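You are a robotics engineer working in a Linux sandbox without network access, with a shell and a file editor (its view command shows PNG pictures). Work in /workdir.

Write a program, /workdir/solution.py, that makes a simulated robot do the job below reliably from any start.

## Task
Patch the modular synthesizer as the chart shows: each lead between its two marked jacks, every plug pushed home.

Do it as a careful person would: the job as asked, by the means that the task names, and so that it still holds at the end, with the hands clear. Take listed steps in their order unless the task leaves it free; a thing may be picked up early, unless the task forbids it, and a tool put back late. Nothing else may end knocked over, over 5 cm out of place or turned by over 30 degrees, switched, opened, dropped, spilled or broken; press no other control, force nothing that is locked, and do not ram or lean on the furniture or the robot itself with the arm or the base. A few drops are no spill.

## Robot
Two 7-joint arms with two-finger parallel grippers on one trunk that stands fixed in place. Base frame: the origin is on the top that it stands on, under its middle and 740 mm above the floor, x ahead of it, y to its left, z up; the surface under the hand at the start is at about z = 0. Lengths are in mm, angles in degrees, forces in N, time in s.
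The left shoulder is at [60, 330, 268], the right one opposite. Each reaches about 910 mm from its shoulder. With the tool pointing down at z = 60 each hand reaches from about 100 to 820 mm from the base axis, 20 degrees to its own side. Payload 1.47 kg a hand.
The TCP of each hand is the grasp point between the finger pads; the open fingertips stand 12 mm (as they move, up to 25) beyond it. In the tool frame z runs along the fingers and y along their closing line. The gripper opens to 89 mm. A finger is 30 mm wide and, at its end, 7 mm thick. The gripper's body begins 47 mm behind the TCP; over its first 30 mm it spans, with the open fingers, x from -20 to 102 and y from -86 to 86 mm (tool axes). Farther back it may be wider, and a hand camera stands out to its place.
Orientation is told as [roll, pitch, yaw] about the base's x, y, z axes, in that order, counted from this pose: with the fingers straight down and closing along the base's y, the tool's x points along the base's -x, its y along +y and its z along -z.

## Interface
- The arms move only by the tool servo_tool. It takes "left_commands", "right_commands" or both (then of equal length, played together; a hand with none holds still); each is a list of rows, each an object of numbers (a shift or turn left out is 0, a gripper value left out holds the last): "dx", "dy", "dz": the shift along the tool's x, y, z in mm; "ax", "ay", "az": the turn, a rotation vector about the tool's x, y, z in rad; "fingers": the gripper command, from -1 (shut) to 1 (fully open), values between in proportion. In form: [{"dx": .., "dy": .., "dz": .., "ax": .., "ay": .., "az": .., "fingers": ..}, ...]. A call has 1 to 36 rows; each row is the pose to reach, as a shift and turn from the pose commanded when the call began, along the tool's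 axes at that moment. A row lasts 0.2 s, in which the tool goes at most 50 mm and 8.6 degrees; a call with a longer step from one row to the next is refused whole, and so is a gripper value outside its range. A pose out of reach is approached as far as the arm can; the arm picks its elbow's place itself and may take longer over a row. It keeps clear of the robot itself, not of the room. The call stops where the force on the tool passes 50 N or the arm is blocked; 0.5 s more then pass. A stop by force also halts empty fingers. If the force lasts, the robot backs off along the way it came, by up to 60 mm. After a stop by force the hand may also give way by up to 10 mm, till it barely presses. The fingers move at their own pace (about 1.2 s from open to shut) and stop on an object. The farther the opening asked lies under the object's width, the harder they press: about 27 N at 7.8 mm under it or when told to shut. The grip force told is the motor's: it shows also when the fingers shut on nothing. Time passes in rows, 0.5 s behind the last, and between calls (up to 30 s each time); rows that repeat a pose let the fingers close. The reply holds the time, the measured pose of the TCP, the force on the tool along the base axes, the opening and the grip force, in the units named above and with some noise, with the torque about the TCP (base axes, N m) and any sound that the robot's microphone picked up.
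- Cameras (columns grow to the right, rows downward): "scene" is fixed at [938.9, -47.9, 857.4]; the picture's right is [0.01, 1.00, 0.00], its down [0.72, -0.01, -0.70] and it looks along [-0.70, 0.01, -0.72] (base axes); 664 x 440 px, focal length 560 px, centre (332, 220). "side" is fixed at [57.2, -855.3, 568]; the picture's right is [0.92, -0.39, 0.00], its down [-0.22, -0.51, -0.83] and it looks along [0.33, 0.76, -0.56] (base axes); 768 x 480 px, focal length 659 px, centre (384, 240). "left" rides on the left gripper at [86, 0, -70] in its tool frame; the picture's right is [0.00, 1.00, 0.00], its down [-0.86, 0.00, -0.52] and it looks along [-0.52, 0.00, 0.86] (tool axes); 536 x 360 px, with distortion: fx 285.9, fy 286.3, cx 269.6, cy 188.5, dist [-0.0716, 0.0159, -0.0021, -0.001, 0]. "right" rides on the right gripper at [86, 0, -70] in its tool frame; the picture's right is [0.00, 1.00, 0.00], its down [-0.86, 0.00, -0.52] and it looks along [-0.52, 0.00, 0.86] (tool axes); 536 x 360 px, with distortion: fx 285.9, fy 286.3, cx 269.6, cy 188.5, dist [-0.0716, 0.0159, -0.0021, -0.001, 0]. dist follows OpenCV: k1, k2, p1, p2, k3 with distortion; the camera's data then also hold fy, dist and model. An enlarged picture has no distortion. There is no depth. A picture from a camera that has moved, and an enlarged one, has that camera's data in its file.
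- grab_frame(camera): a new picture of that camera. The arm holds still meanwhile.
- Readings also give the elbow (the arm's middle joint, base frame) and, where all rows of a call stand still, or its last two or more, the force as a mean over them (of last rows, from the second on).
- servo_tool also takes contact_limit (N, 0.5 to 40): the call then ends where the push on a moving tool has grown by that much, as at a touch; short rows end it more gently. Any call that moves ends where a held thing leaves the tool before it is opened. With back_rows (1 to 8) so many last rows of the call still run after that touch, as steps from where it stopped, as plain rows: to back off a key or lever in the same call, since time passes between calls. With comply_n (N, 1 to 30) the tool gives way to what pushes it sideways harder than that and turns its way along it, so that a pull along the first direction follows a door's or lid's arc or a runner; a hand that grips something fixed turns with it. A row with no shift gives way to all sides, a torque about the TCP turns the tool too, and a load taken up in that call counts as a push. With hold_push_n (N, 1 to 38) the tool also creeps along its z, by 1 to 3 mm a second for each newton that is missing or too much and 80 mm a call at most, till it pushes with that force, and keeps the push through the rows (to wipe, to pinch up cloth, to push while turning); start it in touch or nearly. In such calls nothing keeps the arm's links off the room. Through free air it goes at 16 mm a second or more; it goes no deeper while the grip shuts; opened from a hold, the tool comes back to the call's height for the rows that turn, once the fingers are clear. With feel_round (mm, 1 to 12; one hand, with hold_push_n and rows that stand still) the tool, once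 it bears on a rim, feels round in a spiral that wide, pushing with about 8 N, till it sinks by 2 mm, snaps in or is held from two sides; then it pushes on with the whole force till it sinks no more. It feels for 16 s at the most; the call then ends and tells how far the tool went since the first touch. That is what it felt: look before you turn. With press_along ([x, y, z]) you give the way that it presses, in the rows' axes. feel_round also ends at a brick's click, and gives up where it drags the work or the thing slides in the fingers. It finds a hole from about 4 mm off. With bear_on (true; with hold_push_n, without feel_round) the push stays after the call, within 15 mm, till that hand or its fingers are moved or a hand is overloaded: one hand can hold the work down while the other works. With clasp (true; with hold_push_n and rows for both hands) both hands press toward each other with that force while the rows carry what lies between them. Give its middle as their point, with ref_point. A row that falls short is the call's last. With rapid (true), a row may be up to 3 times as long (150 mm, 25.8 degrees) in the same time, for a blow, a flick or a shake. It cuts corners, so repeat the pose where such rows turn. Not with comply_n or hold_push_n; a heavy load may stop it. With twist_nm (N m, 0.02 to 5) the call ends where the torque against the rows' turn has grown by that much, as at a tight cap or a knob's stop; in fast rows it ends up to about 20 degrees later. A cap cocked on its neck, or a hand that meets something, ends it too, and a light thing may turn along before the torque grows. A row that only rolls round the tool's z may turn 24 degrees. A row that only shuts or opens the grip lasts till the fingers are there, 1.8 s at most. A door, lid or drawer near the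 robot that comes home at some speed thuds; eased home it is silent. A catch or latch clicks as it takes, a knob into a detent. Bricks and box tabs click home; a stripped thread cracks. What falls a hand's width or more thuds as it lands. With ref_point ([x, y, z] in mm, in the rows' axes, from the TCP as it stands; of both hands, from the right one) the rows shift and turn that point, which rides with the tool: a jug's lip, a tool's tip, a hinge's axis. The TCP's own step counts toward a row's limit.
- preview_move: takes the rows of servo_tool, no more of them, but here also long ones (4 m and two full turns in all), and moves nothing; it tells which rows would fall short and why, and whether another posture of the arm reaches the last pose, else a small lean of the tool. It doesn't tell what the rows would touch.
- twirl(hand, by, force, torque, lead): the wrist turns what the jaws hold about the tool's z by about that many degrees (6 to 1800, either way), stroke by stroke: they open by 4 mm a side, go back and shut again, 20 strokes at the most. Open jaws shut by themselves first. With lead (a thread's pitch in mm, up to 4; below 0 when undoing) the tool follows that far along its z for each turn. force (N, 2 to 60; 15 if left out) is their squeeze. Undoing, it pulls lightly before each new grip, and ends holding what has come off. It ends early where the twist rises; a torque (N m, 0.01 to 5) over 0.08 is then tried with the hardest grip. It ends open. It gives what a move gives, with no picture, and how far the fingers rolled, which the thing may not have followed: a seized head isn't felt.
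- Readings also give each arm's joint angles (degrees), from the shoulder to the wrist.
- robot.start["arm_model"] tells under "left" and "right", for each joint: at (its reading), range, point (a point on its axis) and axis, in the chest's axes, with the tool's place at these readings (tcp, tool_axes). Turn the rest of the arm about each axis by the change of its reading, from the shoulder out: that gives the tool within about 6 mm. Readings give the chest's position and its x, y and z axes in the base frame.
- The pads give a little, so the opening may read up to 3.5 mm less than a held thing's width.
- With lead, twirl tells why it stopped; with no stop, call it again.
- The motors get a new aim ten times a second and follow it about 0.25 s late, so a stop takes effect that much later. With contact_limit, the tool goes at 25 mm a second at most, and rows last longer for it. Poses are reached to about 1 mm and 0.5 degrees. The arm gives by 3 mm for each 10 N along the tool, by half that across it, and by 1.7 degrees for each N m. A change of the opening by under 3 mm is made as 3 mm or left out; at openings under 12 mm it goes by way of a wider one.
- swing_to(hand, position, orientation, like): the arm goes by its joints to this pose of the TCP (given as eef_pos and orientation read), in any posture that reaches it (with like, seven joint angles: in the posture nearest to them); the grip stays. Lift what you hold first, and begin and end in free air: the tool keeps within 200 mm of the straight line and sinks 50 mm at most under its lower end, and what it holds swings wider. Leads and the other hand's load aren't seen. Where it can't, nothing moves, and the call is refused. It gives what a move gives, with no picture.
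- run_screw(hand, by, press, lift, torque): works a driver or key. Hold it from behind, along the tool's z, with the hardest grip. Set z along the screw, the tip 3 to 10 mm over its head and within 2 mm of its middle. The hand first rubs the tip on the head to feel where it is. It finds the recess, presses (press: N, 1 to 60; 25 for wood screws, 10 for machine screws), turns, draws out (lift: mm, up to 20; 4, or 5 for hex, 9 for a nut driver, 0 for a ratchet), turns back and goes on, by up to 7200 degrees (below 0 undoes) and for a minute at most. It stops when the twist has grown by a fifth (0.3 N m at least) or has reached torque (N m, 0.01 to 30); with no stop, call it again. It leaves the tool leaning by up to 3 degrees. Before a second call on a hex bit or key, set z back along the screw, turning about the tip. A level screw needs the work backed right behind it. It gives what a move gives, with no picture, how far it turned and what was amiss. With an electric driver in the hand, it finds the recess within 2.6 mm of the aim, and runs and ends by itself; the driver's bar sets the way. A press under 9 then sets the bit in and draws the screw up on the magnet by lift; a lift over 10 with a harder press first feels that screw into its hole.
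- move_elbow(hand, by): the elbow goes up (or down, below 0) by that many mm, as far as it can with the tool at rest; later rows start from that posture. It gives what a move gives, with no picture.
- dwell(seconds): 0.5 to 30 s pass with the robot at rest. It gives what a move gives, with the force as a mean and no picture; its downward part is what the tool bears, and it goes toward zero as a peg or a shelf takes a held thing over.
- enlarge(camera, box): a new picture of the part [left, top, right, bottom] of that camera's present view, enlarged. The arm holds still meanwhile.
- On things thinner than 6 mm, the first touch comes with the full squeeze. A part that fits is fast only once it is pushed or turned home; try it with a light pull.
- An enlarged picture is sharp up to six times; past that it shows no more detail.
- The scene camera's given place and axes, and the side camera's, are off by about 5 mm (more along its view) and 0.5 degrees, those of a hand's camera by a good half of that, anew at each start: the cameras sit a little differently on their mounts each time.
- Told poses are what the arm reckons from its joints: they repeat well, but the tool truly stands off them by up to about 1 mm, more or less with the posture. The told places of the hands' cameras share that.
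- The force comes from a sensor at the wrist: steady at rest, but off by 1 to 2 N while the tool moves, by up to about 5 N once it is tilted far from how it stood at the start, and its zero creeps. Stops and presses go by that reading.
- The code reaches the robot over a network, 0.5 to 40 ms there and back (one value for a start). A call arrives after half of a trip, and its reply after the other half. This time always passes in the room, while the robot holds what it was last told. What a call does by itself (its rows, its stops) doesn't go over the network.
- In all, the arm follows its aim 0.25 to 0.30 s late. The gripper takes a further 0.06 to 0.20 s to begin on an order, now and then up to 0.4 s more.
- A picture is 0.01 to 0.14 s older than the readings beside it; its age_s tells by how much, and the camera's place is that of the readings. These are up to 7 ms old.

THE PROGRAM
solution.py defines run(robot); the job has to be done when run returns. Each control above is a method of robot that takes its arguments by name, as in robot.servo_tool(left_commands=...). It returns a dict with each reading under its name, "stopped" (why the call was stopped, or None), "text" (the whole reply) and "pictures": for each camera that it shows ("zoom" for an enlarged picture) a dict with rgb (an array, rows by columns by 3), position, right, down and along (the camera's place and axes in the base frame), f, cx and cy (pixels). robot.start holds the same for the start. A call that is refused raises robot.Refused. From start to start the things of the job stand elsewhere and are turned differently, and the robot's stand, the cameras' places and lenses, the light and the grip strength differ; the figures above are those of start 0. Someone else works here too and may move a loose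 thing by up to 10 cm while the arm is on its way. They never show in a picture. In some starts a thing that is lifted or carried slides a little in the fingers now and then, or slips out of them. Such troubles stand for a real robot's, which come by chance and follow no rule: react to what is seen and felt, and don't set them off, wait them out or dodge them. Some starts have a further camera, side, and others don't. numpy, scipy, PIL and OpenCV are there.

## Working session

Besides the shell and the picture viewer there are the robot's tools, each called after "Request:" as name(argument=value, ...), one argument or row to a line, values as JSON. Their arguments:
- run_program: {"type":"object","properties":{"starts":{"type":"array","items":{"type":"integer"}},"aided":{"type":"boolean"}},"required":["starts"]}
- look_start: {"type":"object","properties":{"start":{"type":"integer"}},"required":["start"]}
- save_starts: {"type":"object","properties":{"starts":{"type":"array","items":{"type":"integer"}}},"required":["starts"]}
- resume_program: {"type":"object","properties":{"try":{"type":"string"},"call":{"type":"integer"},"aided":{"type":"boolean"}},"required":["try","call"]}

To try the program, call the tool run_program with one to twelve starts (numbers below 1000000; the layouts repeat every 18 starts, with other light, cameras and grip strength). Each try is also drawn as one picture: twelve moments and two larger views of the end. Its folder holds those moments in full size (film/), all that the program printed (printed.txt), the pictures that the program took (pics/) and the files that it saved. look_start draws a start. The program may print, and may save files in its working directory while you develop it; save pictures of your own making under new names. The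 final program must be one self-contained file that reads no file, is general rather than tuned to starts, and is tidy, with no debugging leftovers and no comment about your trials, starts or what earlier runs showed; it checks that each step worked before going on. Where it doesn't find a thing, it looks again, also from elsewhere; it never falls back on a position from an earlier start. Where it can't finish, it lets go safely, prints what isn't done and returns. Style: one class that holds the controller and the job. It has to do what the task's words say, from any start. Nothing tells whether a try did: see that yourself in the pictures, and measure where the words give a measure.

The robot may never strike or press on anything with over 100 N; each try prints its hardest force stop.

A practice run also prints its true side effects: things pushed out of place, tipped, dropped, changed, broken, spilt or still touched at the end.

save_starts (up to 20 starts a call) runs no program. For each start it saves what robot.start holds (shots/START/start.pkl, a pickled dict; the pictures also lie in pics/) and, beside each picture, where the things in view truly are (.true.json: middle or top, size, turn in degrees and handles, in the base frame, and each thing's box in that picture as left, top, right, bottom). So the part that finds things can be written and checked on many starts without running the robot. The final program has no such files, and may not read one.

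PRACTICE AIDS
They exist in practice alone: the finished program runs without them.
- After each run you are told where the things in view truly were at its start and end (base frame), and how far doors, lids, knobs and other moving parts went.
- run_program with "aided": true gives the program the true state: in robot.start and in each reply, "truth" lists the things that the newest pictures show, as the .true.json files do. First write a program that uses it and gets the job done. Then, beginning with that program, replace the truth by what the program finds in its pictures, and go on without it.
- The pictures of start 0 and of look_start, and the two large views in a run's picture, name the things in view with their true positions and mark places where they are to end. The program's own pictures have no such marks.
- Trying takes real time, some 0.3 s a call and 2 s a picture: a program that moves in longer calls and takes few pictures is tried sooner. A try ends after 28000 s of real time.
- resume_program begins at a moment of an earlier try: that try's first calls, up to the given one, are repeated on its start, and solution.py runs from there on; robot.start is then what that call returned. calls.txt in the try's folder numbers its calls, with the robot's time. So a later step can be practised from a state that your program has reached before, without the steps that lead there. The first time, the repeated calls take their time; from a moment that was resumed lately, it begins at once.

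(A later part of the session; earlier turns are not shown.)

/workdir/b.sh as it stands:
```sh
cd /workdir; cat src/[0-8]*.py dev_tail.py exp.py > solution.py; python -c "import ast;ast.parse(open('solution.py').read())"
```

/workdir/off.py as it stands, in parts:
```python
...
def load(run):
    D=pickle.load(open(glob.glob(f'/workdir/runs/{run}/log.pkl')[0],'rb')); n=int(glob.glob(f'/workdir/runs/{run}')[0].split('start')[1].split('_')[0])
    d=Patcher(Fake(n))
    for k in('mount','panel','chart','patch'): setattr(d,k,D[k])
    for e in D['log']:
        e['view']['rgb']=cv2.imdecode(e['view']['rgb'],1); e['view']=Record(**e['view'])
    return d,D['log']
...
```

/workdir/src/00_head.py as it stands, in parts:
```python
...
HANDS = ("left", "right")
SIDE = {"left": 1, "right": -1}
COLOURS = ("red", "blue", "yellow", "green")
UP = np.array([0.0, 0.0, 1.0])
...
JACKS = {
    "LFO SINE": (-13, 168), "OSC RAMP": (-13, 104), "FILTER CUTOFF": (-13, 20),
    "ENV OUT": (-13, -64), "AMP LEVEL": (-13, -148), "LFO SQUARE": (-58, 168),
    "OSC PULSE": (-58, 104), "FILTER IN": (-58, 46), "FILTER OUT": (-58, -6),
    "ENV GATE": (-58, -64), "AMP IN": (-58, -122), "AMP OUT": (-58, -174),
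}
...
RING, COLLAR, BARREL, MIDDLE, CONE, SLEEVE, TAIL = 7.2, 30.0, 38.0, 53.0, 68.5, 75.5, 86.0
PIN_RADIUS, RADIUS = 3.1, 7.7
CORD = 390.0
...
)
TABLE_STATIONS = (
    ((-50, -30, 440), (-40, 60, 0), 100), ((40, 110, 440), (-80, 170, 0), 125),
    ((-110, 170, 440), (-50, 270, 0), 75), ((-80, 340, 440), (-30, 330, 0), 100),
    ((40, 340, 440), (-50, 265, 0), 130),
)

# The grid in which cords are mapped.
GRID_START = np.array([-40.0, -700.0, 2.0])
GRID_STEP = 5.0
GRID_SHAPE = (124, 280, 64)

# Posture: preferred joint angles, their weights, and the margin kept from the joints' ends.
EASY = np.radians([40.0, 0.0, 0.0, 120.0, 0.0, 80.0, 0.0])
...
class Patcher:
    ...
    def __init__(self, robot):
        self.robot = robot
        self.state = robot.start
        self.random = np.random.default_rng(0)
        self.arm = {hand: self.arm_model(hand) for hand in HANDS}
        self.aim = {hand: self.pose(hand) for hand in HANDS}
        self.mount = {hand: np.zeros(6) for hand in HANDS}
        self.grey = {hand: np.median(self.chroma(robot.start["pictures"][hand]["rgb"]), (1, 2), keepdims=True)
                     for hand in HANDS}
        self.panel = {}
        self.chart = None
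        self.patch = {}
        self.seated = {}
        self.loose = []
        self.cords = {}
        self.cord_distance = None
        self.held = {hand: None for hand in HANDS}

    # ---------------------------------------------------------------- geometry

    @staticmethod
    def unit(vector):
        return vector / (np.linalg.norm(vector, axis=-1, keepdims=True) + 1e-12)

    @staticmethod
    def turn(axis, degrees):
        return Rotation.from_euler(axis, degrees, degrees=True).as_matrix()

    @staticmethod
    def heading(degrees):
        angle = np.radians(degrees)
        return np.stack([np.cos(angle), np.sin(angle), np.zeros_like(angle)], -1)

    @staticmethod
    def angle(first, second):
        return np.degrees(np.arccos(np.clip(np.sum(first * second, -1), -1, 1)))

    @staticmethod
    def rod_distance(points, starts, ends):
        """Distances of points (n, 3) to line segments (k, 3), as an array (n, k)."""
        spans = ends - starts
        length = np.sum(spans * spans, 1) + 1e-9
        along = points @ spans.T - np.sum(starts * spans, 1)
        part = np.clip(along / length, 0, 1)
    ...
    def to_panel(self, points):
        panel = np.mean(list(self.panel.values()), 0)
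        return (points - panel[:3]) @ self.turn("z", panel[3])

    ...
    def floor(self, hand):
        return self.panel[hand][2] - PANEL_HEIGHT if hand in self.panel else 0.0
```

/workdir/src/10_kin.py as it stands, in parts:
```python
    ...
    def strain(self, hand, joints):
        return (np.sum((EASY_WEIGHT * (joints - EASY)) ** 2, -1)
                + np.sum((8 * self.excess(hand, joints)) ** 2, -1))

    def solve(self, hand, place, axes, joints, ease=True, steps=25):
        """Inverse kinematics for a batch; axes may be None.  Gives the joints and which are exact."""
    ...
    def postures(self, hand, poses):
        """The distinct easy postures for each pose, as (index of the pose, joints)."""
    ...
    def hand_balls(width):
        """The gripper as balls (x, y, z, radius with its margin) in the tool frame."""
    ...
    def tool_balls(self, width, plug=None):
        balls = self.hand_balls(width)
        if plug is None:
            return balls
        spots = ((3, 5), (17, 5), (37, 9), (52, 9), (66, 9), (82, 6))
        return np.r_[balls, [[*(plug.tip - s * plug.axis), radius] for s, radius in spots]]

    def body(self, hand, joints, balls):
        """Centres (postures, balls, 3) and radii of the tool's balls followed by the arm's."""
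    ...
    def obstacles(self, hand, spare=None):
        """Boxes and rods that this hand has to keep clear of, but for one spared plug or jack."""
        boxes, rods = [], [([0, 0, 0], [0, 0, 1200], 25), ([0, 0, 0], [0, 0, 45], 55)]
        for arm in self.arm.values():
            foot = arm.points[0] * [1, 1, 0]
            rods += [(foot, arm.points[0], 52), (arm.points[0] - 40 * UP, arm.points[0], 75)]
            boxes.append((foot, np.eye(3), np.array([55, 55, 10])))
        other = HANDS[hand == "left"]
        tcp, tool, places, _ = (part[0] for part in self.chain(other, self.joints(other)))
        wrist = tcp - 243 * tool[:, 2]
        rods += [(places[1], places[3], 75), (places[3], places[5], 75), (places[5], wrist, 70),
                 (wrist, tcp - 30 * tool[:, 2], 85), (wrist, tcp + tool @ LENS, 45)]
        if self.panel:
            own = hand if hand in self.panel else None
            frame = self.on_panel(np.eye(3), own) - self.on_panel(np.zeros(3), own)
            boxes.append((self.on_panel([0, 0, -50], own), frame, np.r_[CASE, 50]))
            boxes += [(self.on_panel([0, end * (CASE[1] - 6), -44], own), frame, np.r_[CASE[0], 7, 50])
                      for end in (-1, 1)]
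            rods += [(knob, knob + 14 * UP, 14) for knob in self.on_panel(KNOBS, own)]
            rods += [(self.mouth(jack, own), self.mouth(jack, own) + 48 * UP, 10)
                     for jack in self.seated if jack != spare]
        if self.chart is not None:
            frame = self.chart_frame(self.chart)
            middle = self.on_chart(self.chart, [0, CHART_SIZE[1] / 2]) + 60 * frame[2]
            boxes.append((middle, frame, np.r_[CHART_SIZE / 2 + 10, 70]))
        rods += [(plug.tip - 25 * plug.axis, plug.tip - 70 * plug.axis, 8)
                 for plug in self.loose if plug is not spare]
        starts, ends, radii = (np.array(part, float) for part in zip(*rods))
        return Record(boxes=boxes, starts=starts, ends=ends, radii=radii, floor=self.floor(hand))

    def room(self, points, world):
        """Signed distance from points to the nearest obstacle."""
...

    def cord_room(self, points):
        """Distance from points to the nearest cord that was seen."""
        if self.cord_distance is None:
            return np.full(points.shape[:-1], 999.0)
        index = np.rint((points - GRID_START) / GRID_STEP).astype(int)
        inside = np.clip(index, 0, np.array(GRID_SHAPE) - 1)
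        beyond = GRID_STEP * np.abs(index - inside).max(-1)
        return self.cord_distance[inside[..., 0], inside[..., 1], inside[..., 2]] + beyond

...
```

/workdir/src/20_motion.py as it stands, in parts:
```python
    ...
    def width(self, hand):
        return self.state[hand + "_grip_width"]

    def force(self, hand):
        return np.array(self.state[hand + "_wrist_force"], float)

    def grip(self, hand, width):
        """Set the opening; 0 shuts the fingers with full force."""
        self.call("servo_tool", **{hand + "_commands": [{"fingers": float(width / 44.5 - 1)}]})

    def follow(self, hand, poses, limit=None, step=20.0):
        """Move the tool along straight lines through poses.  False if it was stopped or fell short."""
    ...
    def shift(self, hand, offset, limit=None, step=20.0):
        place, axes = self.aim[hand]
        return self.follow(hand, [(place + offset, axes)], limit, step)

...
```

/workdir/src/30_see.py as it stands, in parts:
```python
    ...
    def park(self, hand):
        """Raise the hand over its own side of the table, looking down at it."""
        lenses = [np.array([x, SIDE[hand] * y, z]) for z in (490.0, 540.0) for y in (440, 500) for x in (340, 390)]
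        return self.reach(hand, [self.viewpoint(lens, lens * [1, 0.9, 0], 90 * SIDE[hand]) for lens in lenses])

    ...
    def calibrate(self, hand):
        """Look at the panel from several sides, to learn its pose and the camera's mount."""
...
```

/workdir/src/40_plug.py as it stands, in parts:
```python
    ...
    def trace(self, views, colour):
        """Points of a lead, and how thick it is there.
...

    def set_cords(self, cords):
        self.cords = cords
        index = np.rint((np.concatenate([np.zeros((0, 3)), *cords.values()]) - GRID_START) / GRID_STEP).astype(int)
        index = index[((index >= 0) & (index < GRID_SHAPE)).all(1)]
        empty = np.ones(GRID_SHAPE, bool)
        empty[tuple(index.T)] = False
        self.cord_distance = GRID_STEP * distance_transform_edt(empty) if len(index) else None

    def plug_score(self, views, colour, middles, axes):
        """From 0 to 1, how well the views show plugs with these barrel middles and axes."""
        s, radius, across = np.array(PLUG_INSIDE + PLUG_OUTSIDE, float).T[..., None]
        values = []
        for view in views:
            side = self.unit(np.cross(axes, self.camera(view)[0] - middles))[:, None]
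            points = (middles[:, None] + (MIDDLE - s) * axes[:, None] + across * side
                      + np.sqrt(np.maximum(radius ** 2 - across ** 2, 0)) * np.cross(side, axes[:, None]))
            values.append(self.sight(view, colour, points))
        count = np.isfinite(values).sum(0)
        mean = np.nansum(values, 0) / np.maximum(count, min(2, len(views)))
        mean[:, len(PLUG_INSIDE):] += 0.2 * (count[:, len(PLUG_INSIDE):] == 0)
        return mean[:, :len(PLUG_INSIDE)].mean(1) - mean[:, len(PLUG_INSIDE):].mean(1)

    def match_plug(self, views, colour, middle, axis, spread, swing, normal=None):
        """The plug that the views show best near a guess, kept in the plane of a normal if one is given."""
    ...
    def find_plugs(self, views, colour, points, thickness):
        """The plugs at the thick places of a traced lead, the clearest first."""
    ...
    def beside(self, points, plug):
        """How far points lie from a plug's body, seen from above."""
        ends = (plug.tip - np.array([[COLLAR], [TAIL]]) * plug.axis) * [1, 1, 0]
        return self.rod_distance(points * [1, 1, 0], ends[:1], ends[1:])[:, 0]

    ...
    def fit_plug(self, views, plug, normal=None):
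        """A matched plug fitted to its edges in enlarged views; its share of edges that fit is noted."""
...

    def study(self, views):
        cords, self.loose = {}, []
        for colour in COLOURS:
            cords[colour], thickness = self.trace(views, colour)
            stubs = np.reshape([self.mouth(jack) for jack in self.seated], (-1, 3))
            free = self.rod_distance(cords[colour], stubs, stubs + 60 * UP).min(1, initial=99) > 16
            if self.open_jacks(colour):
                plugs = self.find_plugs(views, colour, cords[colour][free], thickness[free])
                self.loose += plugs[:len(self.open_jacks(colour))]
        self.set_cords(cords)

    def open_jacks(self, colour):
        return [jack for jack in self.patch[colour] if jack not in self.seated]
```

View /workdir/v/a.png

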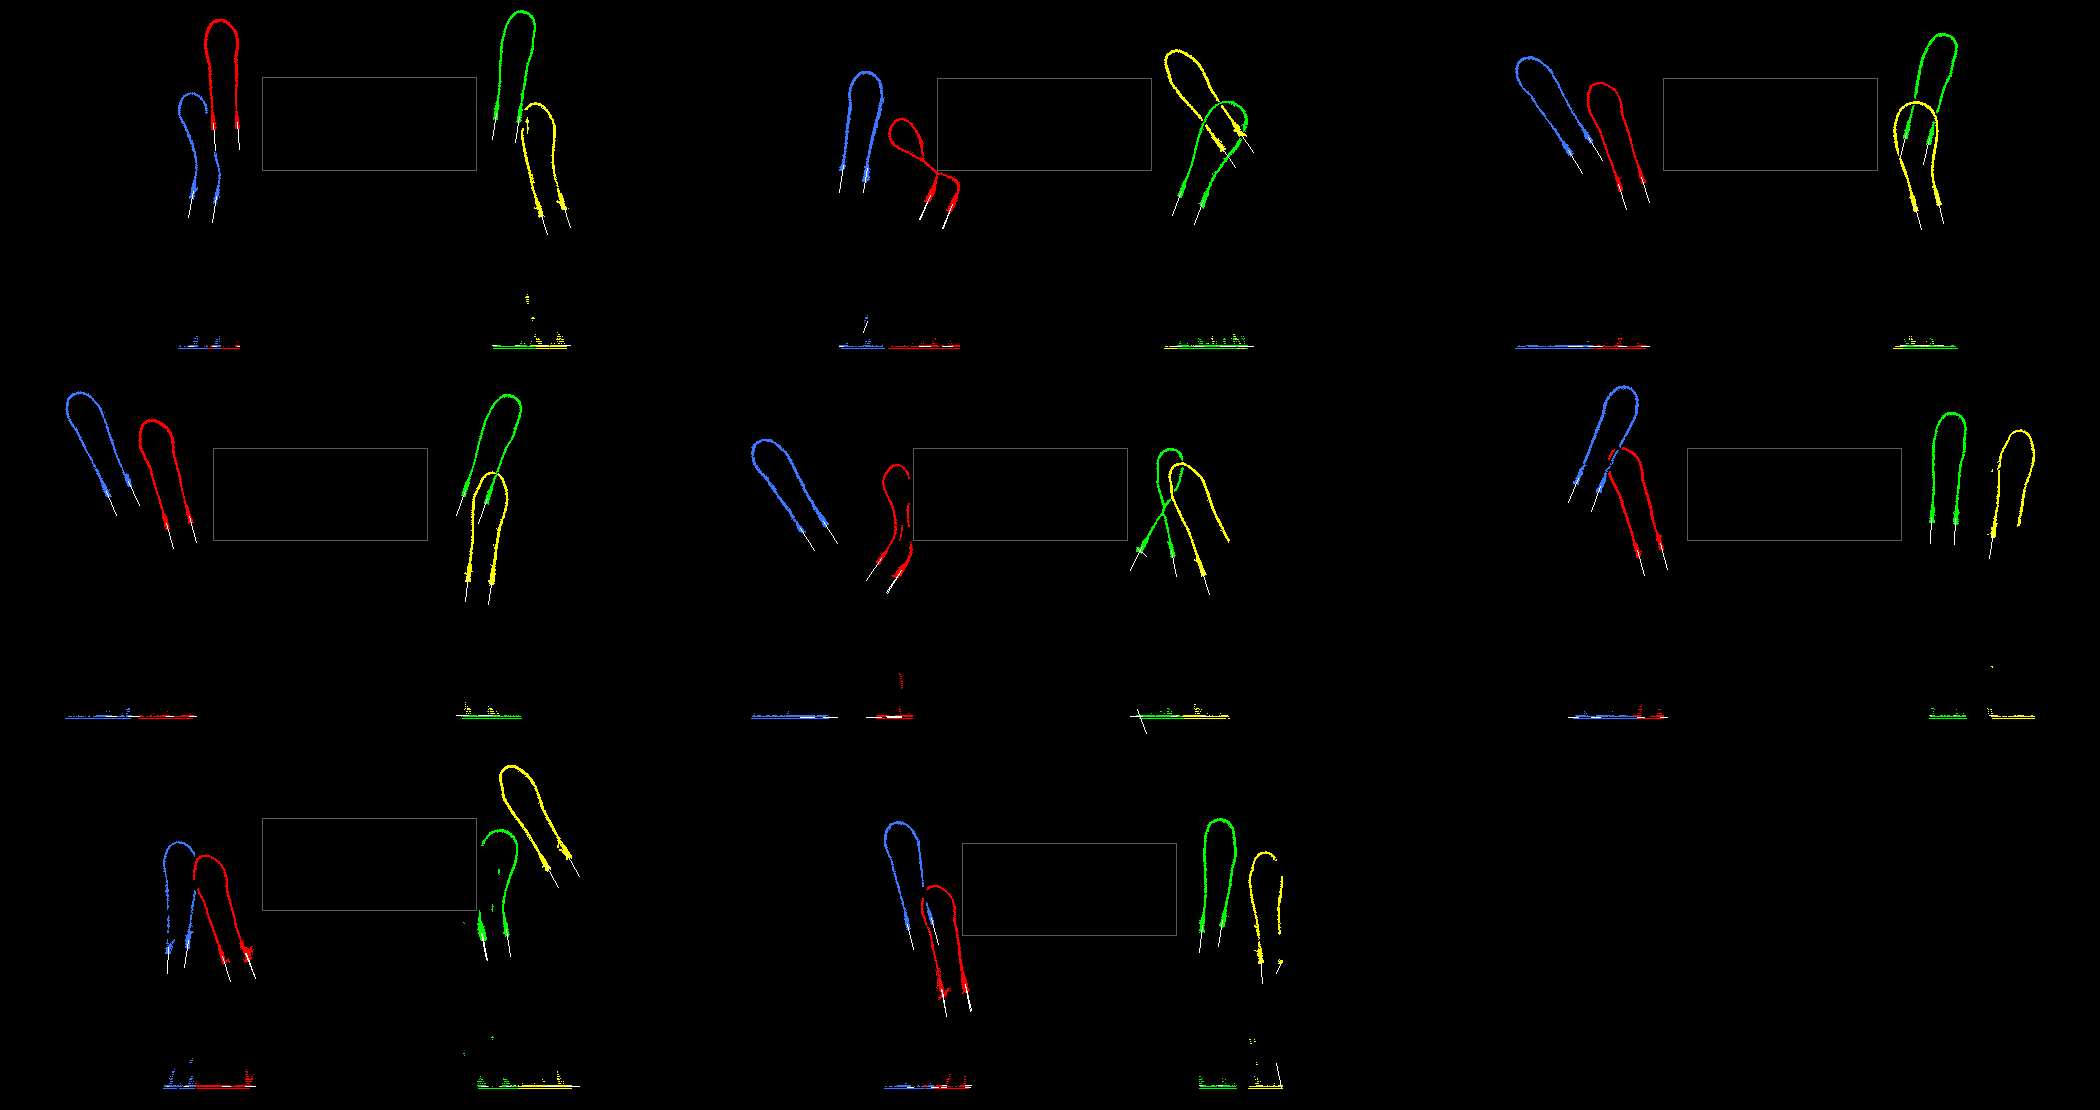

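```bash
cd /workdir && python - <<'E'
import re
s=open('src/00_head.py').read()
a=s.index("TABLE_STATIONS = ("); b=s.index("# Posture:")
s=s[:a]+'''TABLE_STATIONS = (
    ((-85, 60, 440), (-80, 100, 0), 40), ((40, 50, 440), (-35, 140, 0), 140),
    ((20, 140, 440), (-50, 330, 0), 145), ((40, 200, 440), (50, 410, 0), 95),
    ((-60, 360, 440), (40, 450, 0), 115), ((-90, 230, 440), (0, 150, 0), 100),
)

# Grasping: the slants of the fingers to a plug, their opening, and the height at which the hand waits.
SLANTS = (35, 45, 54, 62)
OPENING = 31.0
HOVER = 45.0

'''+s[b:]
s=s.replace("        self.cord_distance = None\n","")
open('src/00_head.py','w').write(s)

s=open('src/10_kin.py').read()
a=s.index("    def cord_room"); 
s=s[:a]+'''    @staticmethod
    def cord_press(centres, radii, world):
        """How deep balls press into the cords that were seen."""
        return np.maximum(radii + 4 - world.cords.query(centres, distance_upper_bound=80)[0], 0)

    def gaps(self, hand, joints, balls, world):
        """For each posture the gaps of all balls to hard things, and how deep they press into cords."""
        centres, radii, places = self.body(hand, joints, balls)
        gaps = self.room(centres, world) - radii
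        tool = centres[:, :len(balls)]
        shoulder, span = places[:, 1:2], places[:, 3:4] - places[:, 1:2]
        part = np.clip(np.sum((tool - shoulder) * span, 2) / np.sum(span * span, 2), 0, 1)
        own = np.linalg.norm(tool - shoulder - part[..., None] * span, axis=2) - 60 - balls[:, 3]
        gaps[:, :len(balls)] = np.minimum(gaps[:, :len(balls)], own)
        return gaps, self.cord_press(centres, radii, world).max(1)
'''
s=s.replace('''        """Boxes and rods that this hand has to keep clear of, but for one spared plug or jack."""''','''        """Boxes, rods and cords that this hand has to keep clear of, but for one spared plug or jack."""''')
s=s.replace('''        return Record(boxes=boxes, starts=starts, ends=ends, radii=radii, floor=self.floor(hand))
''','''        cords = [np.full((1, 3), -1000.0)]
        for colour, points in self.cords.items():
            if isinstance(spare, Record) and spare.colour == colour:
                points = points[self.beside(points, spare) > 12]
            cords.append(points)
        return Record(boxes=boxes, starts=starts, ends=ends, radii=radii, floor=self.floor(hand),
                      cords=cKDTree(np.concatenate(cords)))
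''')
open('src/10_kin.py','w').write(s)

s=open('src/40_plug.py').read()
a=s.index("    def set_cords"); b=s.index("    def plug_score")
s=s[:a]+s[b:]
a=s.index("    def study(self")
s=s[:a]+'''    def study(self, views):
        self.loose = []
        stubs = np.reshape([self.mouth(jack) for jack in self.seated], (-1, 3))
        for colour in COLOURS:
            points, thickness = self.trace(views, colour)
            self.cords[colour] = points[np.unique(points // 3, axis=0, return_index=True)[1]]
            free = self.rod_distance(points, stubs, stubs + 70 * UP).min(1, initial=99) > 16
            if self.open_jacks(colour):
                plugs = self.find_plugs(views, colour, points[free], thickness[free])
                self.loose += plugs[:len(self.open_jacks(colour))]

    def open_jacks(self, colour):
        return [jack for jack in self.patch[colour] if jack not in self.seated]

    def inspect(self, hand, plug, spread, swing, normal=None):
        """Look closely at a plug near where it is expected.  Gives it as it is seen, or None."""
        corners = np.r_[np.eye(3), -np.eye(3)] * (12 + spread)
        view = self.look(hand, np.concatenate([plug.tip - s * plug.axis + corners for s in (5, CONE)]))
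        seen = self.match_plug([view], plug.colour, plug.tip - MIDDLE * plug.axis, plug.axis, spread, swing, normal)
        if seen.score < 0.5:
            return None
        seen = self.fit_plug([view], seen, normal)
        return seen if seen.front > 0.5 and max(seen.ring, seen.outline) > 0.5 else None
'''
open('src/40_plug.py','w').write(s)
E
cat > src/50_plan.py <<'E'

    # ---------------------------------------------------------------- planning

    @staticmethod
    def hold(slant):
        """A plug in the tool frame, as it sits when the fingers' rear corners take it off the table."""
        sin, cos = np.sin(np.radians(slant)), np.cos(np.radians(slant))
        axis, normal = np.array([sin, 0, cos]), np.array([cos, 0, -sin])
        return Record(tip=np.array([-12.5, 0, 22]) + 3 * normal + (52 + 0.18 * slant) * axis, axis=axis)

    def tool_pose(self, held, tip, axis, side):
        """The tool pose that brings a held plug to a tip and axis, with the hand toward a side of it."""
        side = self.unit(side - (side @ axis) * axis)
        normal = self.unit(np.cross([0, 1, 0], held.axis))
        axes = np.c_[axis, side, np.cross(axis, side)] @ np.array([held.axis, normal, np.cross(held.axis, normal)])
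        return tip - axes @ held.tip, axes

    def rate(self, hand, poses, balls, world, ways):
        """Postures for tool poses that are come to along ways, as (index of the pose, joints, cost)."""
        place, axes = (np.array(part) for part in zip(*poses))
        parts = np.linspace(0, 1, 4)[:, None, None, None]
        centres = place[:, None] + balls[:, :3] @ axes.transpose(0, 2, 1) + parts * ways[:, None]
        gaps = (self.room(centres, world) - balls[:, 3]).min(0)
        press = self.cord_press(centres, balls[:, 3], world).max(0)
        tips = balls[:, 3] < 10
        cost = (0.3 * np.maximum(4 - gaps[:, ~tips].min(1), 0) + 0.6 * press[:, tips].max(1)
                + 0.06 * press[:, ~tips].max(1))
        clear = np.flatnonzero((gaps[:, tips].min(1) > -2) & (gaps[:, ~tips].min(1) > -1))
        owner, joints = self.postures(hand, [poses[i] for i in clear])
        if not len(owner):
            return []
        owner = clear[owner]
        raised, exact = self.solve(hand, place[owner] + ways[owner], axes[owner], joints, False, 8)
        gaps = self.gaps(hand, joints, balls, world)[0]
        clear = exact & (gaps[:, len(balls):].min(1) > 0) & (gaps.min(1) > -2)
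        cost = cost[owner] + np.maximum(self.strain(hand, joints), self.strain(hand, raised))
        return list(zip(owner[clear], raised[clear], cost[clear]))

    def grasps(self, hand, plug):
        """The ways to take a plug, each with the posture that hovers over it."""
        if abs(plug.axis[2]) > 0.7:
            sides = self.heading(np.arange(0, 360, 30.0))
        else:
            across = self.unit(np.cross(plug.axis, UP))
            sides = [np.cross(across, plug.axis) + roll * across for roll in (0, -0.15, 0.15, -0.5, 0.5)]
        options = [(slant, self.unit(side - (side @ plug.axis) * plug.axis)) for slant in SLANTS for side in sides]
        poses = [self.tool_pose(self.hold(slant), plug.tip, plug.axis, side) for slant, side in options]
        ways = np.array([1.5 * HOVER * side for _, side in options])
        rated = self.rate(hand, poses, self.hand_balls(OPENING), self.obstacles(hand, plug), ways)
        return [Record(plug=plug, slant=options[i][0], side=options[i][1], joints=joints,
                       pose=(poses[i][0] + ways[i], poses[i][1]), cost=cost + 3 * abs(poses[i][1][2, 1]))
                for i, joints, cost in rated]

    def insertions(self, hand, held, jack, world):
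        """The ways to put a held plug into a jack, each with the posture that hovers over it."""
        sides = self.heading(np.arange(0, 360, 12.0))
        poses = [self.tool_pose(held, self.mouth(jack, hand) - COLLAR * UP, -UP, side) for side in sides]
        balls = self.tool_balls(2 * RADIUS + 6, held)[:-6]
        way = (COLLAR + HOVER) * UP
        rated = self.rate(hand, poses, balls, world, np.tile(way, (len(poses), 1)))
        return [Record(jack=jack, side=sides[i], joints=joints, pose=(poses[i][0] + way, poses[i][1]), cost=cost)
                for i, joints, cost in rated]

    @staticmethod
    def effort(start, goal):
        """The cost of carrying a plug between two postures; much turning twists its cord."""
        return 0.25 * np.sum((goal - start) ** 2, -1)

    def next_jack(self, colour, plug):
        """A lead goes first into its nearer jack, so that its other plug stays beside the case."""
        return min(self.open_jacks(colour), key=lambda jack: abs(self.to_panel(plug.tip)[1] - JACKS[jack][1]))

    def burden(self, colour):
        """How far another unfinished lead stands above this one where the two cross."""
        mine, rise = self.cords[colour], 0.0
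        for other in COLOURS:
            theirs = self.cords[other]
            if other != colour and self.open_jacks(other):
                near = np.linalg.norm(mine[:, None, :2] - theirs[:, :2], axis=2)
                if np.sum(near < 7) > 3:
                    near = near < 15
                    rise = max(rise, np.median(theirs[near.any(0), 2]) - np.median(mine[near.any(1), 2]))
        return rise

    def plan(self, hand):
        """The best grasp with which this hand can put one of the loose plugs into its jack, or None."""
        best, known = None, {}
        for plug in self.loose:
            colour, jack = plug.colour, self.next_jack(plug.colour, plug)
            if SIDE[hand] * self.to_panel(plug.tip)[1] < -120:
                continue
            begun = len(self.open_jacks(colour)) == 1
            front = min(JACKS[name][0] for name in self.patch[colour]) < -30
            order = -8 * begun + 2.5 * front + 2 * min(self.burden(colour), 3) + 8 * (1 - plug.score)
            world = self.obstacles(hand, plug)
            world.cords = cKDTree(np.concatenate([np.full((1, 3), -1000.0)]
                                                 + [self.cords[other] for other in COLOURS if other != colour]))
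            for grasp in self.grasps(hand, plug):
                if (jack, grasp.slant) not in known:
                    known[jack, grasp.slant] = self.insertions(hand, self.hold(grasp.slant), jack, world)
                ends = [way.cost + self.effort(grasp.joints, way.joints) for way in known[jack, grasp.slant]]
                tried = sum(np.linalg.norm(plug.tip - tip) < 20 and 1 + (slant == grasp.slant) for tip, slant in self.tried)
                grasp.jack, grasp.hand = jack, hand
                grasp.cost += order + min(ends, default=np.inf) + 2 * tried + ((grasp.slant - 47) / 16) ** 2
                if grasp.cost < (best.cost if best else np.inf):
                    best = grasp
        return best
E
cat > src/60_act.py <<'E'

    # ---------------------------------------------------------------- taking and plugging

    def take(self, grasp):
        """Take a plug.  True if it is in the hand, measured and lifted."""
        hand, plug, held = grasp.hand, grasp.plug, self.hold(grasp.slant)
        self.tried.append((plug.tip, grasp.slant))
        if not self.travel(hand, grasp.joints, grasp.pose, plug):
            return False
        for height, spread in ((24, 8), (0, 5), (0, 3), (0, 3)):
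            plug = self.inspect(hand, plug, spread, 0.15)
            if plug is None:
                return self.withdraw(hand, grasp.side)
            place, axes = self.tool_pose(held, plug.tip, plug.axis, grasp.side)
            if np.linalg.norm(place - self.pose(hand)[0]) < 2:
                break
            if not self.follow(hand, [(place + height * grasp.side, axes)], limit=4, step=4):
                if np.linalg.norm(place - self.pose(hand)[0]) > 3:
                    return self.withdraw(hand, grasp.side)
                self.shift(hand, grasp.side)
                break
        self.grip(hand, 0)
        self.held[hand] = Record(colour=plug.colour, tip=held.tip, axis=held.axis)
        if abs(self.width(hand) - 2 * RADIUS) < 1.5:
            self.loose = [other for other in self.loose if other is not grasp.plug]
            self.cords[plug.colour] = np.zeros((0, 3))
            if self.shift(hand, 60 * grasp.side, limit=10) and self.measure(hand):
                return True
        self.let_go(hand)
        return False

    def withdraw(self, hand, way):
        self.shift(hand, 50 * way, limit=8)
        return False

    def let_go(self, hand):
        """Lower what the hand holds until it touches, open the fingers and draw back."""
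        if self.width(hand) > 3:
            self.shift(hand, -80 * UP, limit=4, step=4)
        self.grip(hand, OPENING)
        self.held[hand] = None
        self.withdraw(hand, UP)

    def measure(self, hand):
        """See how the plug sits in the fingers.  False if it is not there any more."""
        held, (place, axes) = self.held[hand], self.pose(hand)
        if self.width(hand) < 12:
            return False
        guess = Record(colour=held.colour, tip=place + axes @ held.tip, axis=axes @ held.axis)
        for spread, swing in ((3, 0.1), (10, 0.4)):
            seen = self.inspect(hand, guess, spread, swing, axes[:, 1])
            if seen and seen.ring > 0.5:
                held.tip, held.axis = (seen.tip - place) @ axes, seen.axis @ axes
                return True
        return False

    def carry(self, hand, jack):
        """Bring the held plug upright over its jack.  Gives the side on which the hand stands, or None."""
        anchors = [self.mouth(other, hand) + 90 * UP for other in self.patch[self.held[hand].colour] if other != jack
                   and other in self.seated]
        for _ in range(3):
            held = self.held[hand]
            leash = (held.tip - 120 * held.axis, anchors[0], CORD - 130) if anchors else None
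            ways = self.insertions(hand, held, jack, self.obstacles(hand))
            ways.sort(key=lambda way: way.cost + self.effort(self.joints(hand), way.joints))
            for way in ways[:3]:
                before = self.state
                arrived = self.travel(hand, way.joints, way.pose, leash=leash)
                if self.state is not before:
                    break
            else:
                return None
            tip, axis = held.tip, held.axis
            if not self.measure(hand):
                return None
            if arrived and np.linalg.norm(held.tip - tip) < 3 and self.angle(held.axis, axis) < 3:
                return way.side
        return None

    def depth(self, hand, mouth):
        """How deep the held plug's tip stands under the mouth of a jack."""
        place, axes = self.pose(hand)
        return mouth[2] - (place + axes @ self.held[hand].tip)[2]

    def enter(self, hand, mouth, side):
        """Find the jack's hole with the plug's tip.  True if the tip is well inside."""
        across = np.cross(UP, side)
        for out, over in ((0, 0), (2, 0), (-2, 0), (0, 2), (0, -2), (4, 0), (-4, 0)):
            place, axes = self.tool_pose(self.held[hand], mouth + out * side + over * across, -UP, side)
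            if not self.follow(hand, [(place + 4 * UP, axes)], limit=6):
                return False
            self.shift(hand, -12 * UP, limit=5, step=1.2)
            if self.depth(hand, mouth) > 4:
                return True
            self.shift(hand, 7 * UP)
            if not self.measure(hand):
                return False
        return False

    def push(self, hand, mouth, zero, force):
        """Press the held plug down in steps, giving way sideways, until it bears that force."""
        for _ in range(16):
            load = self.force(hand) - zero
            depth = self.depth(hand, mouth)
            if load[2] > force or depth > COLLAR + 3.5:
                break
            step = np.clip(COLLAR - 16 - depth, 0, 8) + np.clip((force + 4 - load[2]) / 6, 1, 4)
            self.follow(hand, [(self.aim[hand][0] + 0.12 * load * [1, 1, 0] - step * UP, self.aim[hand][1])], step=3)
        self.shift(hand, 0.2 * (self.force(hand) - zero))

    def plug_in(self, hand, jack):
        """Carry the held plug to its jack, push it home and leave it there.  True if it is in."""
        side = self.carry(hand, jack)
        if side is not None:
            mouth, zero = self.mouth(jack, hand), self.force(hand)
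            self.look(hand, mouth + 16 * self.heading(np.arange(0, 360, 45.0)))
            if self.enter(hand, mouth, side):
                self.push(hand, mouth, zero, 32)
                self.look(hand, mouth + np.r_[np.eye(3), -np.eye(3)] * 25 + 10 * UP)
                self.seated[jack] = self.held[hand].colour
                self.release(hand, jack, side)
                return True
        self.let_go(hand)
        return False

    def release(self, hand, jack, side):
        """Open the fingers and slide them off a seated plug."""
        self.grip(hand, 25)
        colour, self.held[hand] = self.seated[jack], None
        self.cords[colour] = self.mouth(jack, hand) + np.arange(20.0, 150, 5)[:, None] * UP
        self.shift(hand, 25 * side + 22 * UP, limit=6)
        self.grip(hand, OPENING)
        self.shift(hand, 45 * side + 20 * UP, limit=6)

    def work(self, hand):
        """Let one hand plug in what it can."""
        failures = 0
        while failures < 3:
            self.survey(hand)
            grasp = self.plan(hand)
            if grasp is None:
                break
            done = self.take(grasp) and self.plug_in(hand, grasp.jack)
            failures = 0 if done else failures + 1
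        self.park(hand)
E
sed -i 's/^        self.loose = \[\]$/        self.loose = []\n        self.tried = []/' src/00_head.py
cat > dev_tail.py <<'E'


import pickle, time, copy
np.set_printoptions(precision=1, suppress=True, linewidth=250)
def P(p): return None if p is None else 'tip%s az%.0f el%.1f sc%.2f o%.1f f%.1f r%.1f'%(p.tip,np.degrees(np.arctan2(p.axis[1],p.axis[0])),np.degrees(np.arcsin(p.axis[2])),getattr(p,'score',0),getattr(p,'outline',0),getattr(p,'front',0),getattr(p,'ring',0))
class Dev(Patcher):
    def __init__(self, robot):
        self.n=0; self.out=open('trace.txt','w'); self.verbose=False
        super().__init__(robot); self.log=[]; self.t0=time.time(); self.tag=''; self.shots=0
    def say(self,*a): print('[c%d %.0fs p%d]'%(self.n,self.state['t'],len(self.log)),*a,flush=True,file=self.out)
    def call(self, control, **a):
        self.n+=1
        try: r=super().call(control, **a)
        except self.robot.Refused as e:
            self.say('  REFUSED',control,str(e)[:200]); raise
        if r.get('stopped'): self.say('  stopped',control,r['stopped'][:110])
        known=('t:','left','right','chest','head','stopped')
        extra=[l for l in r['text'].split('\n') if l and not l.startswith(known) and control not in('grab_frame','enlarge')]
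        if extra: self.say('  text',extra)
        if self.verbose and control=='servo_tool':
            h,m=self.verbose
            if self.held[h]:
                pl,ax=self.pose(h); self.say('    tip',pl+ax@self.held[h].tip-m,'F',self.force(h),'w',self.width(h))
        return r
    def look(self, hand, points=None):
        v=super().look(hand, points)
        d=dict(vars(v)); d['maps']={}; d['rgb']=cv2.imencode('.png',v.rgb)[1]
        self.log.append(dict(view=d,tag=self.tag,t=self.state['t'],pose=self.pose(hand),truth=self.state.get('truth'),held=copy.deepcopy(self.held[hand]),seated=dict(self.seated),n=self.n,arg=copy.deepcopy(getattr(self,'arg',None))))
        return v
    def snap(self):
        cam='side' if 'side' in self.robot.start['pictures'] else 'scene'
        self.call('grab_frame',camera=cam)
    def survey(self,hand):
        self.tag='survey'; r=super().survey(hand); self.say('SURVEY',hand,len(r),[p.colour+' %s %.0f %.0f %.2f'%(p.tip.round(),np.degrees(np.arctan2(p.axis[1],p.axis[0])),np.degrees(np.arcsin(p.axis[2])),p.score) for p in self.loose]); self.dump(); return r
    def plan(self,hand):
        g=super().plan(hand)
        self.say('PLAN',g and (g.plug.colour,g.jack,g.plug.tip.round(),g.slant,g.side,np.degrees(g.joints).round(),round(g.cost,1)),'burden',[round(self.burden(c),1) for c in COLOURS]); return g
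    def inspect(self,hand,plug,*a):
        self.tag='inspect'; self.arg=(plug,a); r=super().inspect(hand,plug,*a); self.tag='zoom'
        if self.held[hand] is None or r is None: self.say(' inspect',P(r))
        return r
    def measure(self,hand):
        r=super().measure(hand); h=self.held[hand]; self.say(' measure',r,h.tip,'slant %.1f'%np.degrees(np.arctan2(h.axis[0],h.axis[2])),'w',self.width(hand),'F',self.force(hand)); return r
    def take(self,g):
        r=super().take(g); self.say('TAKE',r); return r
    def carry(self,hand,jack):
        r=super().carry(hand,jack); self.say('CARRY',None if r is None else np.degrees(np.arctan2(r[1],r[0]))%360,np.degrees(self.joints(hand)).round()); self.snap(); return r
    def enter(self,hand,mouth,side):
        self.verbose=(hand,mouth); r=super().enter(hand,mouth,side); self.verbose=False; self.say('ENTER',r); return r
    def push(self,hand,mouth,*a):
        self.verbose=(hand,mouth); r=super().push(hand,mouth,*a); self.verbose=False; return r
    def travel(self,hand,goal,pose,*a,**k):
        r=super().travel(hand,goal,pose,*a,**k)
        if not r: self.say('  travel failed',pose[0],np.degrees(goal).round(),'at',self.pose(hand)[0],np.degrees(self.joints(hand)).round())
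        return r
    def release(self,*a):
        r=super().release(*a); self.snap(); return r
    def dump(self):
        pickle.dump(dict(log=self.log,mount=self.mount,panel=self.panel,chart=self.chart,patch=self.patch,seated=self.seated,grey=self.grey),open('log.pkl','wb'))
E
cat > exp.py <<'E'
def run(robot):
    d=Dev(robot)
    try:
        for h in HANDS: d.grip(h,OPENING)
        d.park('left')
        for h in HANDS[::-1]:
            d.tag='cal'
            d.say('cal',h,d.calibrate(h),d.mount[h]*[1,1,1,57,57,57],d.panel.get(h),d.chart)
            if h=='right': d.park(h)
        for h in HANDS: d.work(h)
        print(d.seated)
    finally: d.dump()
E
sh b.sh
sed -i "s/for k in('mount','panel','chart','patch'): setattr(d,k,D\[k\])/for k in('mount','panel','chart','patch','grey'): setattr(d,k,D.get(k,getattr(d,k)))/" off.py
cat > a4.py <<'E'
exec(open('off.py').read())
import time
for n in (2,23,43,8,28,48,13,32):
    d,log=load(f'007_start{n}')
    S=[e for e in log if e['tag']=='survey']
    d.state=dict(d.state)
    for k,h in((0,'left'),(5,'right')):
        for o in HANDS: d.state[o+'_joint angles']=[-36,-14,-10,109,24,110,-131]
        d.study([e['view'] for e in S[k:k+5]]); t=time.time(); g=d.plan(h)
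        print(n,h,'%.1fs'%(time.time()-t),g and (g.plug.colour,g.jack,g.plug.tip.round(),g.slant,g.side,np.degrees(g.joints).round(),round(g.cost,1)),[round(d.burden(c),1) for c in COLOURS],[len(d.grasps(h,p)) for p in d.loose])
E
python a4.py
```

```text
2 left 0.5s ('blue', 'LFO SINE', array([155., 276.,   6.]), 54, array([-0. , -0.1,  1. ]), array([  58.,  -14.,  -34.,  154.,   -4.,   74., -157.]), np.float64(4.0)) [0.0, 0.0, 0.0, 0.0] [24, 4, 24, 22]
2 right 0.5s ('green', 'AMP LEVEL', array([ 315., -332.,    8.]), 45, array([-0. , -0.1,  1. ]), array([ 37.,  31., -50., 116.,  21.,  92., 157.]), np.float64(3.1)) [0.0, 0.0, 0.0, 0.0] [21, 24, 24, 0]
23 left 0.4s ('blue', 'LFO SINE', array([216., 422.,   7.]), 45, array([0. , 0.1, 1. ]), array([  9.,   9., -23., 136.,  -7.,  81., 157.]), np.float64(4.3)) [0.0, 0.0, 0.0, 0.0] [5, 6, 12, 32]
23 right 0.5s ('green', 'AMP LEVEL', array([ 150., -289.,    8.]), 45, array([0.1, 0.1, 1. ]), array([  19.,   -6.,  -20.,  152.,    7.,   78., -160.]), np.float64(3.2)) [0.0, 0.0, np.float64(3.5), 0.0] [4, 4, 24, 27, 20, 24]
43 left 0.5s ('blue', 'LFO SINE', array([280., 295.,   7.]), 45, array([ 0.1, -0.1,  1. ]), array([ -15.,   14.,    7.,  128.,   11.,   83., -156.]), np.float64(2.7)) [0.0, 0.0, 0.0, 0.0] [6, 22, 25, 27]
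43 right 0.5s ('green', 'AMP LEVEL', array([ 271., -347.,    8.]), 45, array([0. , 0.1, 1. ]), array([ -46.,   20.,   43.,  126.,   -9.,   86., -157.]), np.float64(4.3)) [0.0, 0.0, 0.0, 0.0] [26, 21, 16, 24]
8 left 0.5s ('blue', 'LFO SINE', array([309., 466.,   7.]), 45, array([-0.1,  0.1,  1. ]), array([  1.,  31., -36., 108.,  13.,  93., 157.]), np.float64(3.0)) [0.0, 0.0, 0.0, 0.0] [25, 12, 24, 24]
8 right 0.5s ('green', 'AMP LEVEL', array([ 294., -258.,    9.]), 45, array([0. , 0.1, 1. ]), array([  -4.,   18.,    9.,  122.,    8.,   85., -157.]), np.float64(3.8)) [0.0, 0.0, np.float64(3.5), 0.0] [23, 21, 26, 25]
28 left 0.4s ('blue', 'LFO SINE', array([254., 424.,   5.]), 45, array([-0.1,  0.1,  1. ]), array([ 18.,  25., -55., 125.,  19.,  88., 157.]), np.float64(4.1)) [0.0, 0.0, 0.0, 0.0] [9, 10, 23, 24, 12]
28 right 0.5s ('yellow', 'AMP IN', array([ 151., -320.,    7.]), 45, array([ 0. , -0.1,  1. ]), array([-27.,  -6.,  35., 151.,   1.,  79., 165.]), np.float64(6.8)) [0.0, 0.0, 0.0, np.float64(3.5)] [7, 24, 24, 5]
48 left 0.5s ('blue', 'LFO SINE', array([335., 363.,   6.]), 45, array([0.1, 0.1, 1. ]), array([ 13.,  24., -12., 112.,  -4.,  88., 157.]), np.float64(2.2)) [np.float64(3.5), 0.0, 0.0, 0.0] [21, 14, 24, 22]
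48 right 0.4s ('green', 'AMP LEVEL', array([ 250., -409.,    9.]), 45, array([-0. , -0.1,  1. ]), array([ 18.,  16., -36., 127.,   3.,  85., 157.]), np.float64(3.1)) [0.0, 0.0, 0.0, 0.0] [26, 25, 11]
13 left 0.5s ('blue', 'LFO SINE', array([146., 330.,   8.]), 62, array([-0. , -0.1,  1. ]), array([  40.,  -30.,  -28.,  165.,  -16.,   73., -157.]), np.float64(4.6)) [np.float64(0.0), 0.0, 0.0, 0.0] [20, 14, 24, 23, 3]
13 right 0.4s ('yellow', 'AMP IN', array([ 327., -459.,    8.]), 45, array([0., 0., 1.]), array([ 13.,  18., -16., 122., -18.,  80., 157.]), np.float64(4.6)) [0.0, 0.0, 0.0, 0.0] [8, 25, 27, 6, 6]
32 left 0.5s ('blue', 'LFO SINE', array([180., 273.,   6.]), 54, array([ 0. , -0.1,  1. ]), array([  21.,   -8.,  -12.,  152.,    5.,   73., -158.]), np.float64(3.3)) [0.0, 0.0, 0.0, 0.0] [5, 13, 21, 19]
32 right 0.5s ('green', 'AMP LEVEL', array([ 186., -336.,    8.]), 54, array([0. , 0.1, 1. ]), array([  53.,  -13.,  -53.,  151.,  -10.,   75., -158.]), np.float64(4.9)) [0.0, 0.0, 0.0, 0.0] [6, 8, 22, 0, 5, 23]
```

```bash
cd /workdir && sed -i 's/(gaps\[:, tips\].min(1) > -2)/(gaps[:, tips].min(1) > -0.5)/' src/50_plan.py && sh b.sh
```

```text
(no output)
```

Request:
run_program(
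  starts=[0,8,43],
  aided=true,
)

```text
start 0: the program ran to its end; ended at 547 s after 452 calls; force stops 0; side effects: none; picture: runs/008_start0/film.png
truly, at the start (base frame, mm): red patch lead middle [240.0, 235.0, 4.0]; red patch plug middle [104.0, 198.0, 8.0], turned -65.0 degrees; red patch plug middle [124.0, 154.0, 8.0], turned -65.0 degrees; blue patch lead middle [389.0, 327.0, 4.0]; blue patch plug middle [266.0, 396.0, 8.0], turned -110.0 degrees; blue patch plug middle [250.0, 351.0, 8.0], turned -110.0 degrees; yellow patch lead middle [447.0, -439.0, 4.0]; yellow patch plug middle [320.0, -377.0, 8.0], turned -106.0 degrees; yellow patch plug middle [307.0, -423.0, 8.0], turned -106.0 degrees; green patch lead middle [305.0, -319.0, 4.0]; green patch plug middle [170.0, -276.0, 8.0], turned -98.0 degrees; green patch plug middle [163.0, -324.0, 8.0], turned -98.0 degrees; modular rate knob middle [362.0, 128.0, 62.0], turned to 135.0 degrees (shut 0.0, open 270.0); modular pitch knob middle [362.0, 64.0, 62.0], turned to 135.0 degrees (shut 0.0, open 270.0); modular volume knob middle [362.0, -188.0, 62.0], turned to 135.0 degrees (shut 0.0, open 270.0); modular tone knob middle [362.0, -20.0, 62.0], turned to 135.0 degrees (shut 0.0, open 270.0)
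truly, at the end (base frame, mm): red patch lead middle [264.0, 126.0, 118.0]; red patch plug middle [243.0, 6.0, 60.0], turned 4.0 degrees; red patch plug middle [169.0, 186.0, 10.0], turned 75.0 degrees; blue patch lead middle [310.0, 45.0, 197.0]; blue patch plug middle [288.0, -20.0, 60.0], turned 68.0 degrees; blue patch plug middle [288.0, 128.0, 73.0], turned 125.0 degrees; yellow patch lead middle [146.0, -199.0, 54.0]; yellow patch plug middle [243.0, -162.0, 60.0], turned 31.0 degrees; yellow patch plug middle [92.0, -154.0, 8.0], turned -64.0 degrees; green patch lead middle [324.0, -262.0, 79.0]; green patch plug middle [186.0, -269.0, 8.0], turned -175.0 degrees; green patch plug middle [288.0, -188.0, 60.0], turned 162.0 degrees; modular volume knob middle [362.0, -188.0, 62.0], turned to 135.0 degrees (shut 0.0, open 270.0)
truly, parts that move: modular rate knob turns from 0 (shut) to 270 (open) degrees: 135 at the start, 135 to 135 on the way, 135 at the end; modular pitch knob turns from 0 (shut) to 270 (open) degrees: 135 at the start, 135 to 135 on the way, 135 at the end; modular volume knob turns from 0 (shut) to 270 (open) degrees: 135 at the start, 135 to 135 on the way, 135 at the end; modular tone knob turns from 0 (shut) to 270 (open) degrees: 135 at the start, 135 to 135 on the way, 135 at the end; modular decay knob turns from 0 (shut) to 270 (open) degrees: 135 at the start, 135 to 135 on the way, 135 at the end
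{'LFO SINE': 'blue', 'FILTER CUTOFF': 'blue', 'FILTER IN': 'red', 'AMP LEVEL': 'green', 'AMP IN': 'yellow'}

start 8: the program ran to its end; ended at 540 s after 454 calls; force stops 1, the hardest at 65 N; side effects: none; picture: runs/008_start8/film.png
truly, at the start (base frame, mm): red patch lead middle [416.0, 377.0, 4.0]; red patch plug middle [276.0, 363.0, 8.0], turned -74.0 degrees; red patch plug middle [289.0, 317.0, 8.0], turned -74.0 degrees; blue patch lead middle [476.0, 516.0, 4.0]; blue patch plug middle [340.0, 480.0, 8.0], turned -66.0 degrees; blue patch plug middle [360.0, 436.0, 8.0], turned -66.0 degrees; yellow patch lead middle [307.0, -276.0, 4.0]; yellow patch plug middle [172.0, -234.0, 8.0], turned -97.0 degrees; yellow patch plug middle [166.0, -282.0, 8.0], turned -97.0 degrees; green patch lead middle [466.0, -293.0, 4.0]; green patch plug middle [342.0, -224.0, 8.0], turned -109.0 degrees; green patch plug middle [326.0, -270.0, 8.0], turned -109.0 degrees; modular rate knob middle [412.0, 228.0, 62.0], turned to 135.0 degrees (shut 0.0, open 270.0); modular pitch knob middle [412.0, 164.0, 62.0], turned to 135.0 degrees (shut 0.0, open 270.0); modular volume knob middle [412.0, -88.0, 62.0], turned to 135.0 degrees (shut 0.0, open 270.0); modular decay knob middle [412.0, -4.0, 62.0], turned to 135.0 degrees (shut 0.0, open 270.0)
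truly, at the end (base frame, mm): red patch lead middle [391.0, 251.0, 102.0]; red patch plug middle [338.0, 164.0, 61.0], turned 3.0 degrees; red patch plug middle [267.0, 291.0, 9.0], turned 63.0 degrees; blue patch lead middle [386.0, 220.0, 89.0]; blue patch plug middle [338.0, 228.0, 71.0], turned 126.0 degrees; blue patch plug middle [245.0, 249.0, 60.0], turned 85.0 degrees; yellow patch lead middle [332.0, -6.0, 175.0]; yellow patch plug middle [293.0, -62.0, 61.0], turned -126.0 degrees; yellow patch plug middle [293.0, 54.0, 62.0], turned -70.0 degrees; green patch lead middle [394.0, -17.0, 93.0]; green patch plug middle [338.0, -4.0, 60.0], turned -66.0 degrees; green patch plug middle [338.0, -88.0, 60.0], turned -139.0 degrees; modular rate knob middle [412.0, 228.0, 62.0], turned to 135.0 degrees (shut 0.0, open 270.0); drum hoop middle [560.0, -575.0, 15.0], turned 90.0 degrees; modular pitch knob middle [412.0, 164.0, 62.0], turned to 135.0 degrees (shut 0.0, open 270.0)
truly, parts that move: modular rate knob turns from 0 (shut) to 270 (open) degrees: 135 at the start, 135 to 135 on the way, 135 at the end; modular pitch knob turns from 0 (shut) to 270 (open) degrees: 135 at the start, 135 to 135 on the way, 135 at the end; modular volume knob turns from 0 (shut) to 270 (open) degrees: 135 at the start, 135 to 135 on the way, 135 at the end; modular decay knob turns from 0 (shut) to 270 (open) degrees: 135 at the start, 135 to 135 on the way, 135 at the end; modular tone knob turns from 0 (shut) to 270 (open) degrees: 135 at the start, 135 to 135 on the way, 135 at the end
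{'LFO SINE': 'blue', 'OSC RAMP': 'red', 'AMP LEVEL': 'green', 'ENV OUT': 'green', 'AMP IN': 'yellow', 'FILTER OUT': 'yellow'}

start 43: the program ran to its end; ended at 485 s after 401 calls; force stops 0; side effects: none; picture: runs/008_start43/film.png
truly, at the start (base frame, mm): red patch lead middle [353.0, 279.0, 4.0]; red patch plug middle [213.0, 257.0, 8.0], turned -71.0 degrees; red patch plug middle [229.0, 212.0, 8.0], turned -71.0 degrees; blue patch lead middle [413.0, 410.0, 4.0]; blue patch plug middle [283.0, 354.0, 8.0], turned -57.0 degrees; blue patch plug middle [310.0, 314.0, 8.0], turned -57.0 degrees; yellow patch lead middle [314.0, -332.0, 7.0]; yellow patch plug middle [173.0, -331.0, 8.0], turned -76.0 degrees; yellow patch plug middle [185.0, -378.0, 8.0], turned -76.0 degrees; green patch lead middle [446.0, -367.0, 4.0]; green patch plug middle [317.0, -308.0, 8.0], turned -105.0 degrees; green patch plug middle [305.0, -354.0, 8.0], turned -105.0 degrees; modular volume knob middle [412.0, -188.0, 62.0], turned to 135.0 degrees (shut 0.0, open 270.0); modular decay knob middle [412.0, -104.0, 62.0], turned to 135.0 degrees (shut 0.0, open 270.0); modular rate knob middle [412.0, 128.0, 62.0], turned to 135.0 degrees (shut 0.0, open 270.0); modular pitch knob middle [412.0, 64.0, 62.0], turned to 135.0 degrees (shut 0.0, open 270.0)
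truly, at the end (base frame, mm): red patch lead middle [353.0, 161.0, 99.0]; red patch plug middle [338.0, 64.0, 60.0], turned -9.0 degrees; red patch plug middle [221.0, 187.0, 9.0], turned 35.0 degrees; blue patch lead middle [369.0, 58.0, 173.0]; blue patch plug middle [338.0, -20.0, 60.0], turned -99.0 degrees; blue patch plug middle [338.0, 128.0, 60.0], turned -32.0 degrees; yellow patch lead middle [415.0, -302.0, 6.0]; yellow patch plug middle [282.0, -313.0, 8.0], turned -74.0 degrees; yellow patch plug middle [280.0, -330.0, 8.0], turned -75.0 degrees; green patch lead middle [393.0, -269.0, 55.0]; green patch plug middle [338.0, -188.0, 62.0], turned -162.0 degrees; green patch plug middle [258.0, -351.0, 8.0], turned -79.0 degrees; modular volume knob middle [412.0, -188.0, 62.0], turned to 135.0 degrees (shut 0.0, open 270.0)
truly, parts that move: modular volume knob turns from 0 (shut) to 270 (open) degrees: 135 at the start, 135 to 135 on the way, 135 at the end; modular decay knob turns from 0 (shut) to 270 (open) degrees: 135 at the start, 135 to 135 on the way, 135 at the end; modular rate knob turns from 0 (shut) to 270 (open) degrees: 135 at the start, 135 to 135 on the way, 135 at the end; modular pitch knob turns from 0 (shut) to 270 (open) degrees: 135 at the start, 135 to 135 on the way, 135 at the end; modular tone knob turns from 0 (shut) to 270 (open) degrees: 135 at the start, 135 to 135 on the way, 135 at the end
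{'LFO SINE': 'blue', 'FILTER CUTOFF': 'blue', 'OSC RAMP': 'red', 'AMP LEVEL': 'green'}
```

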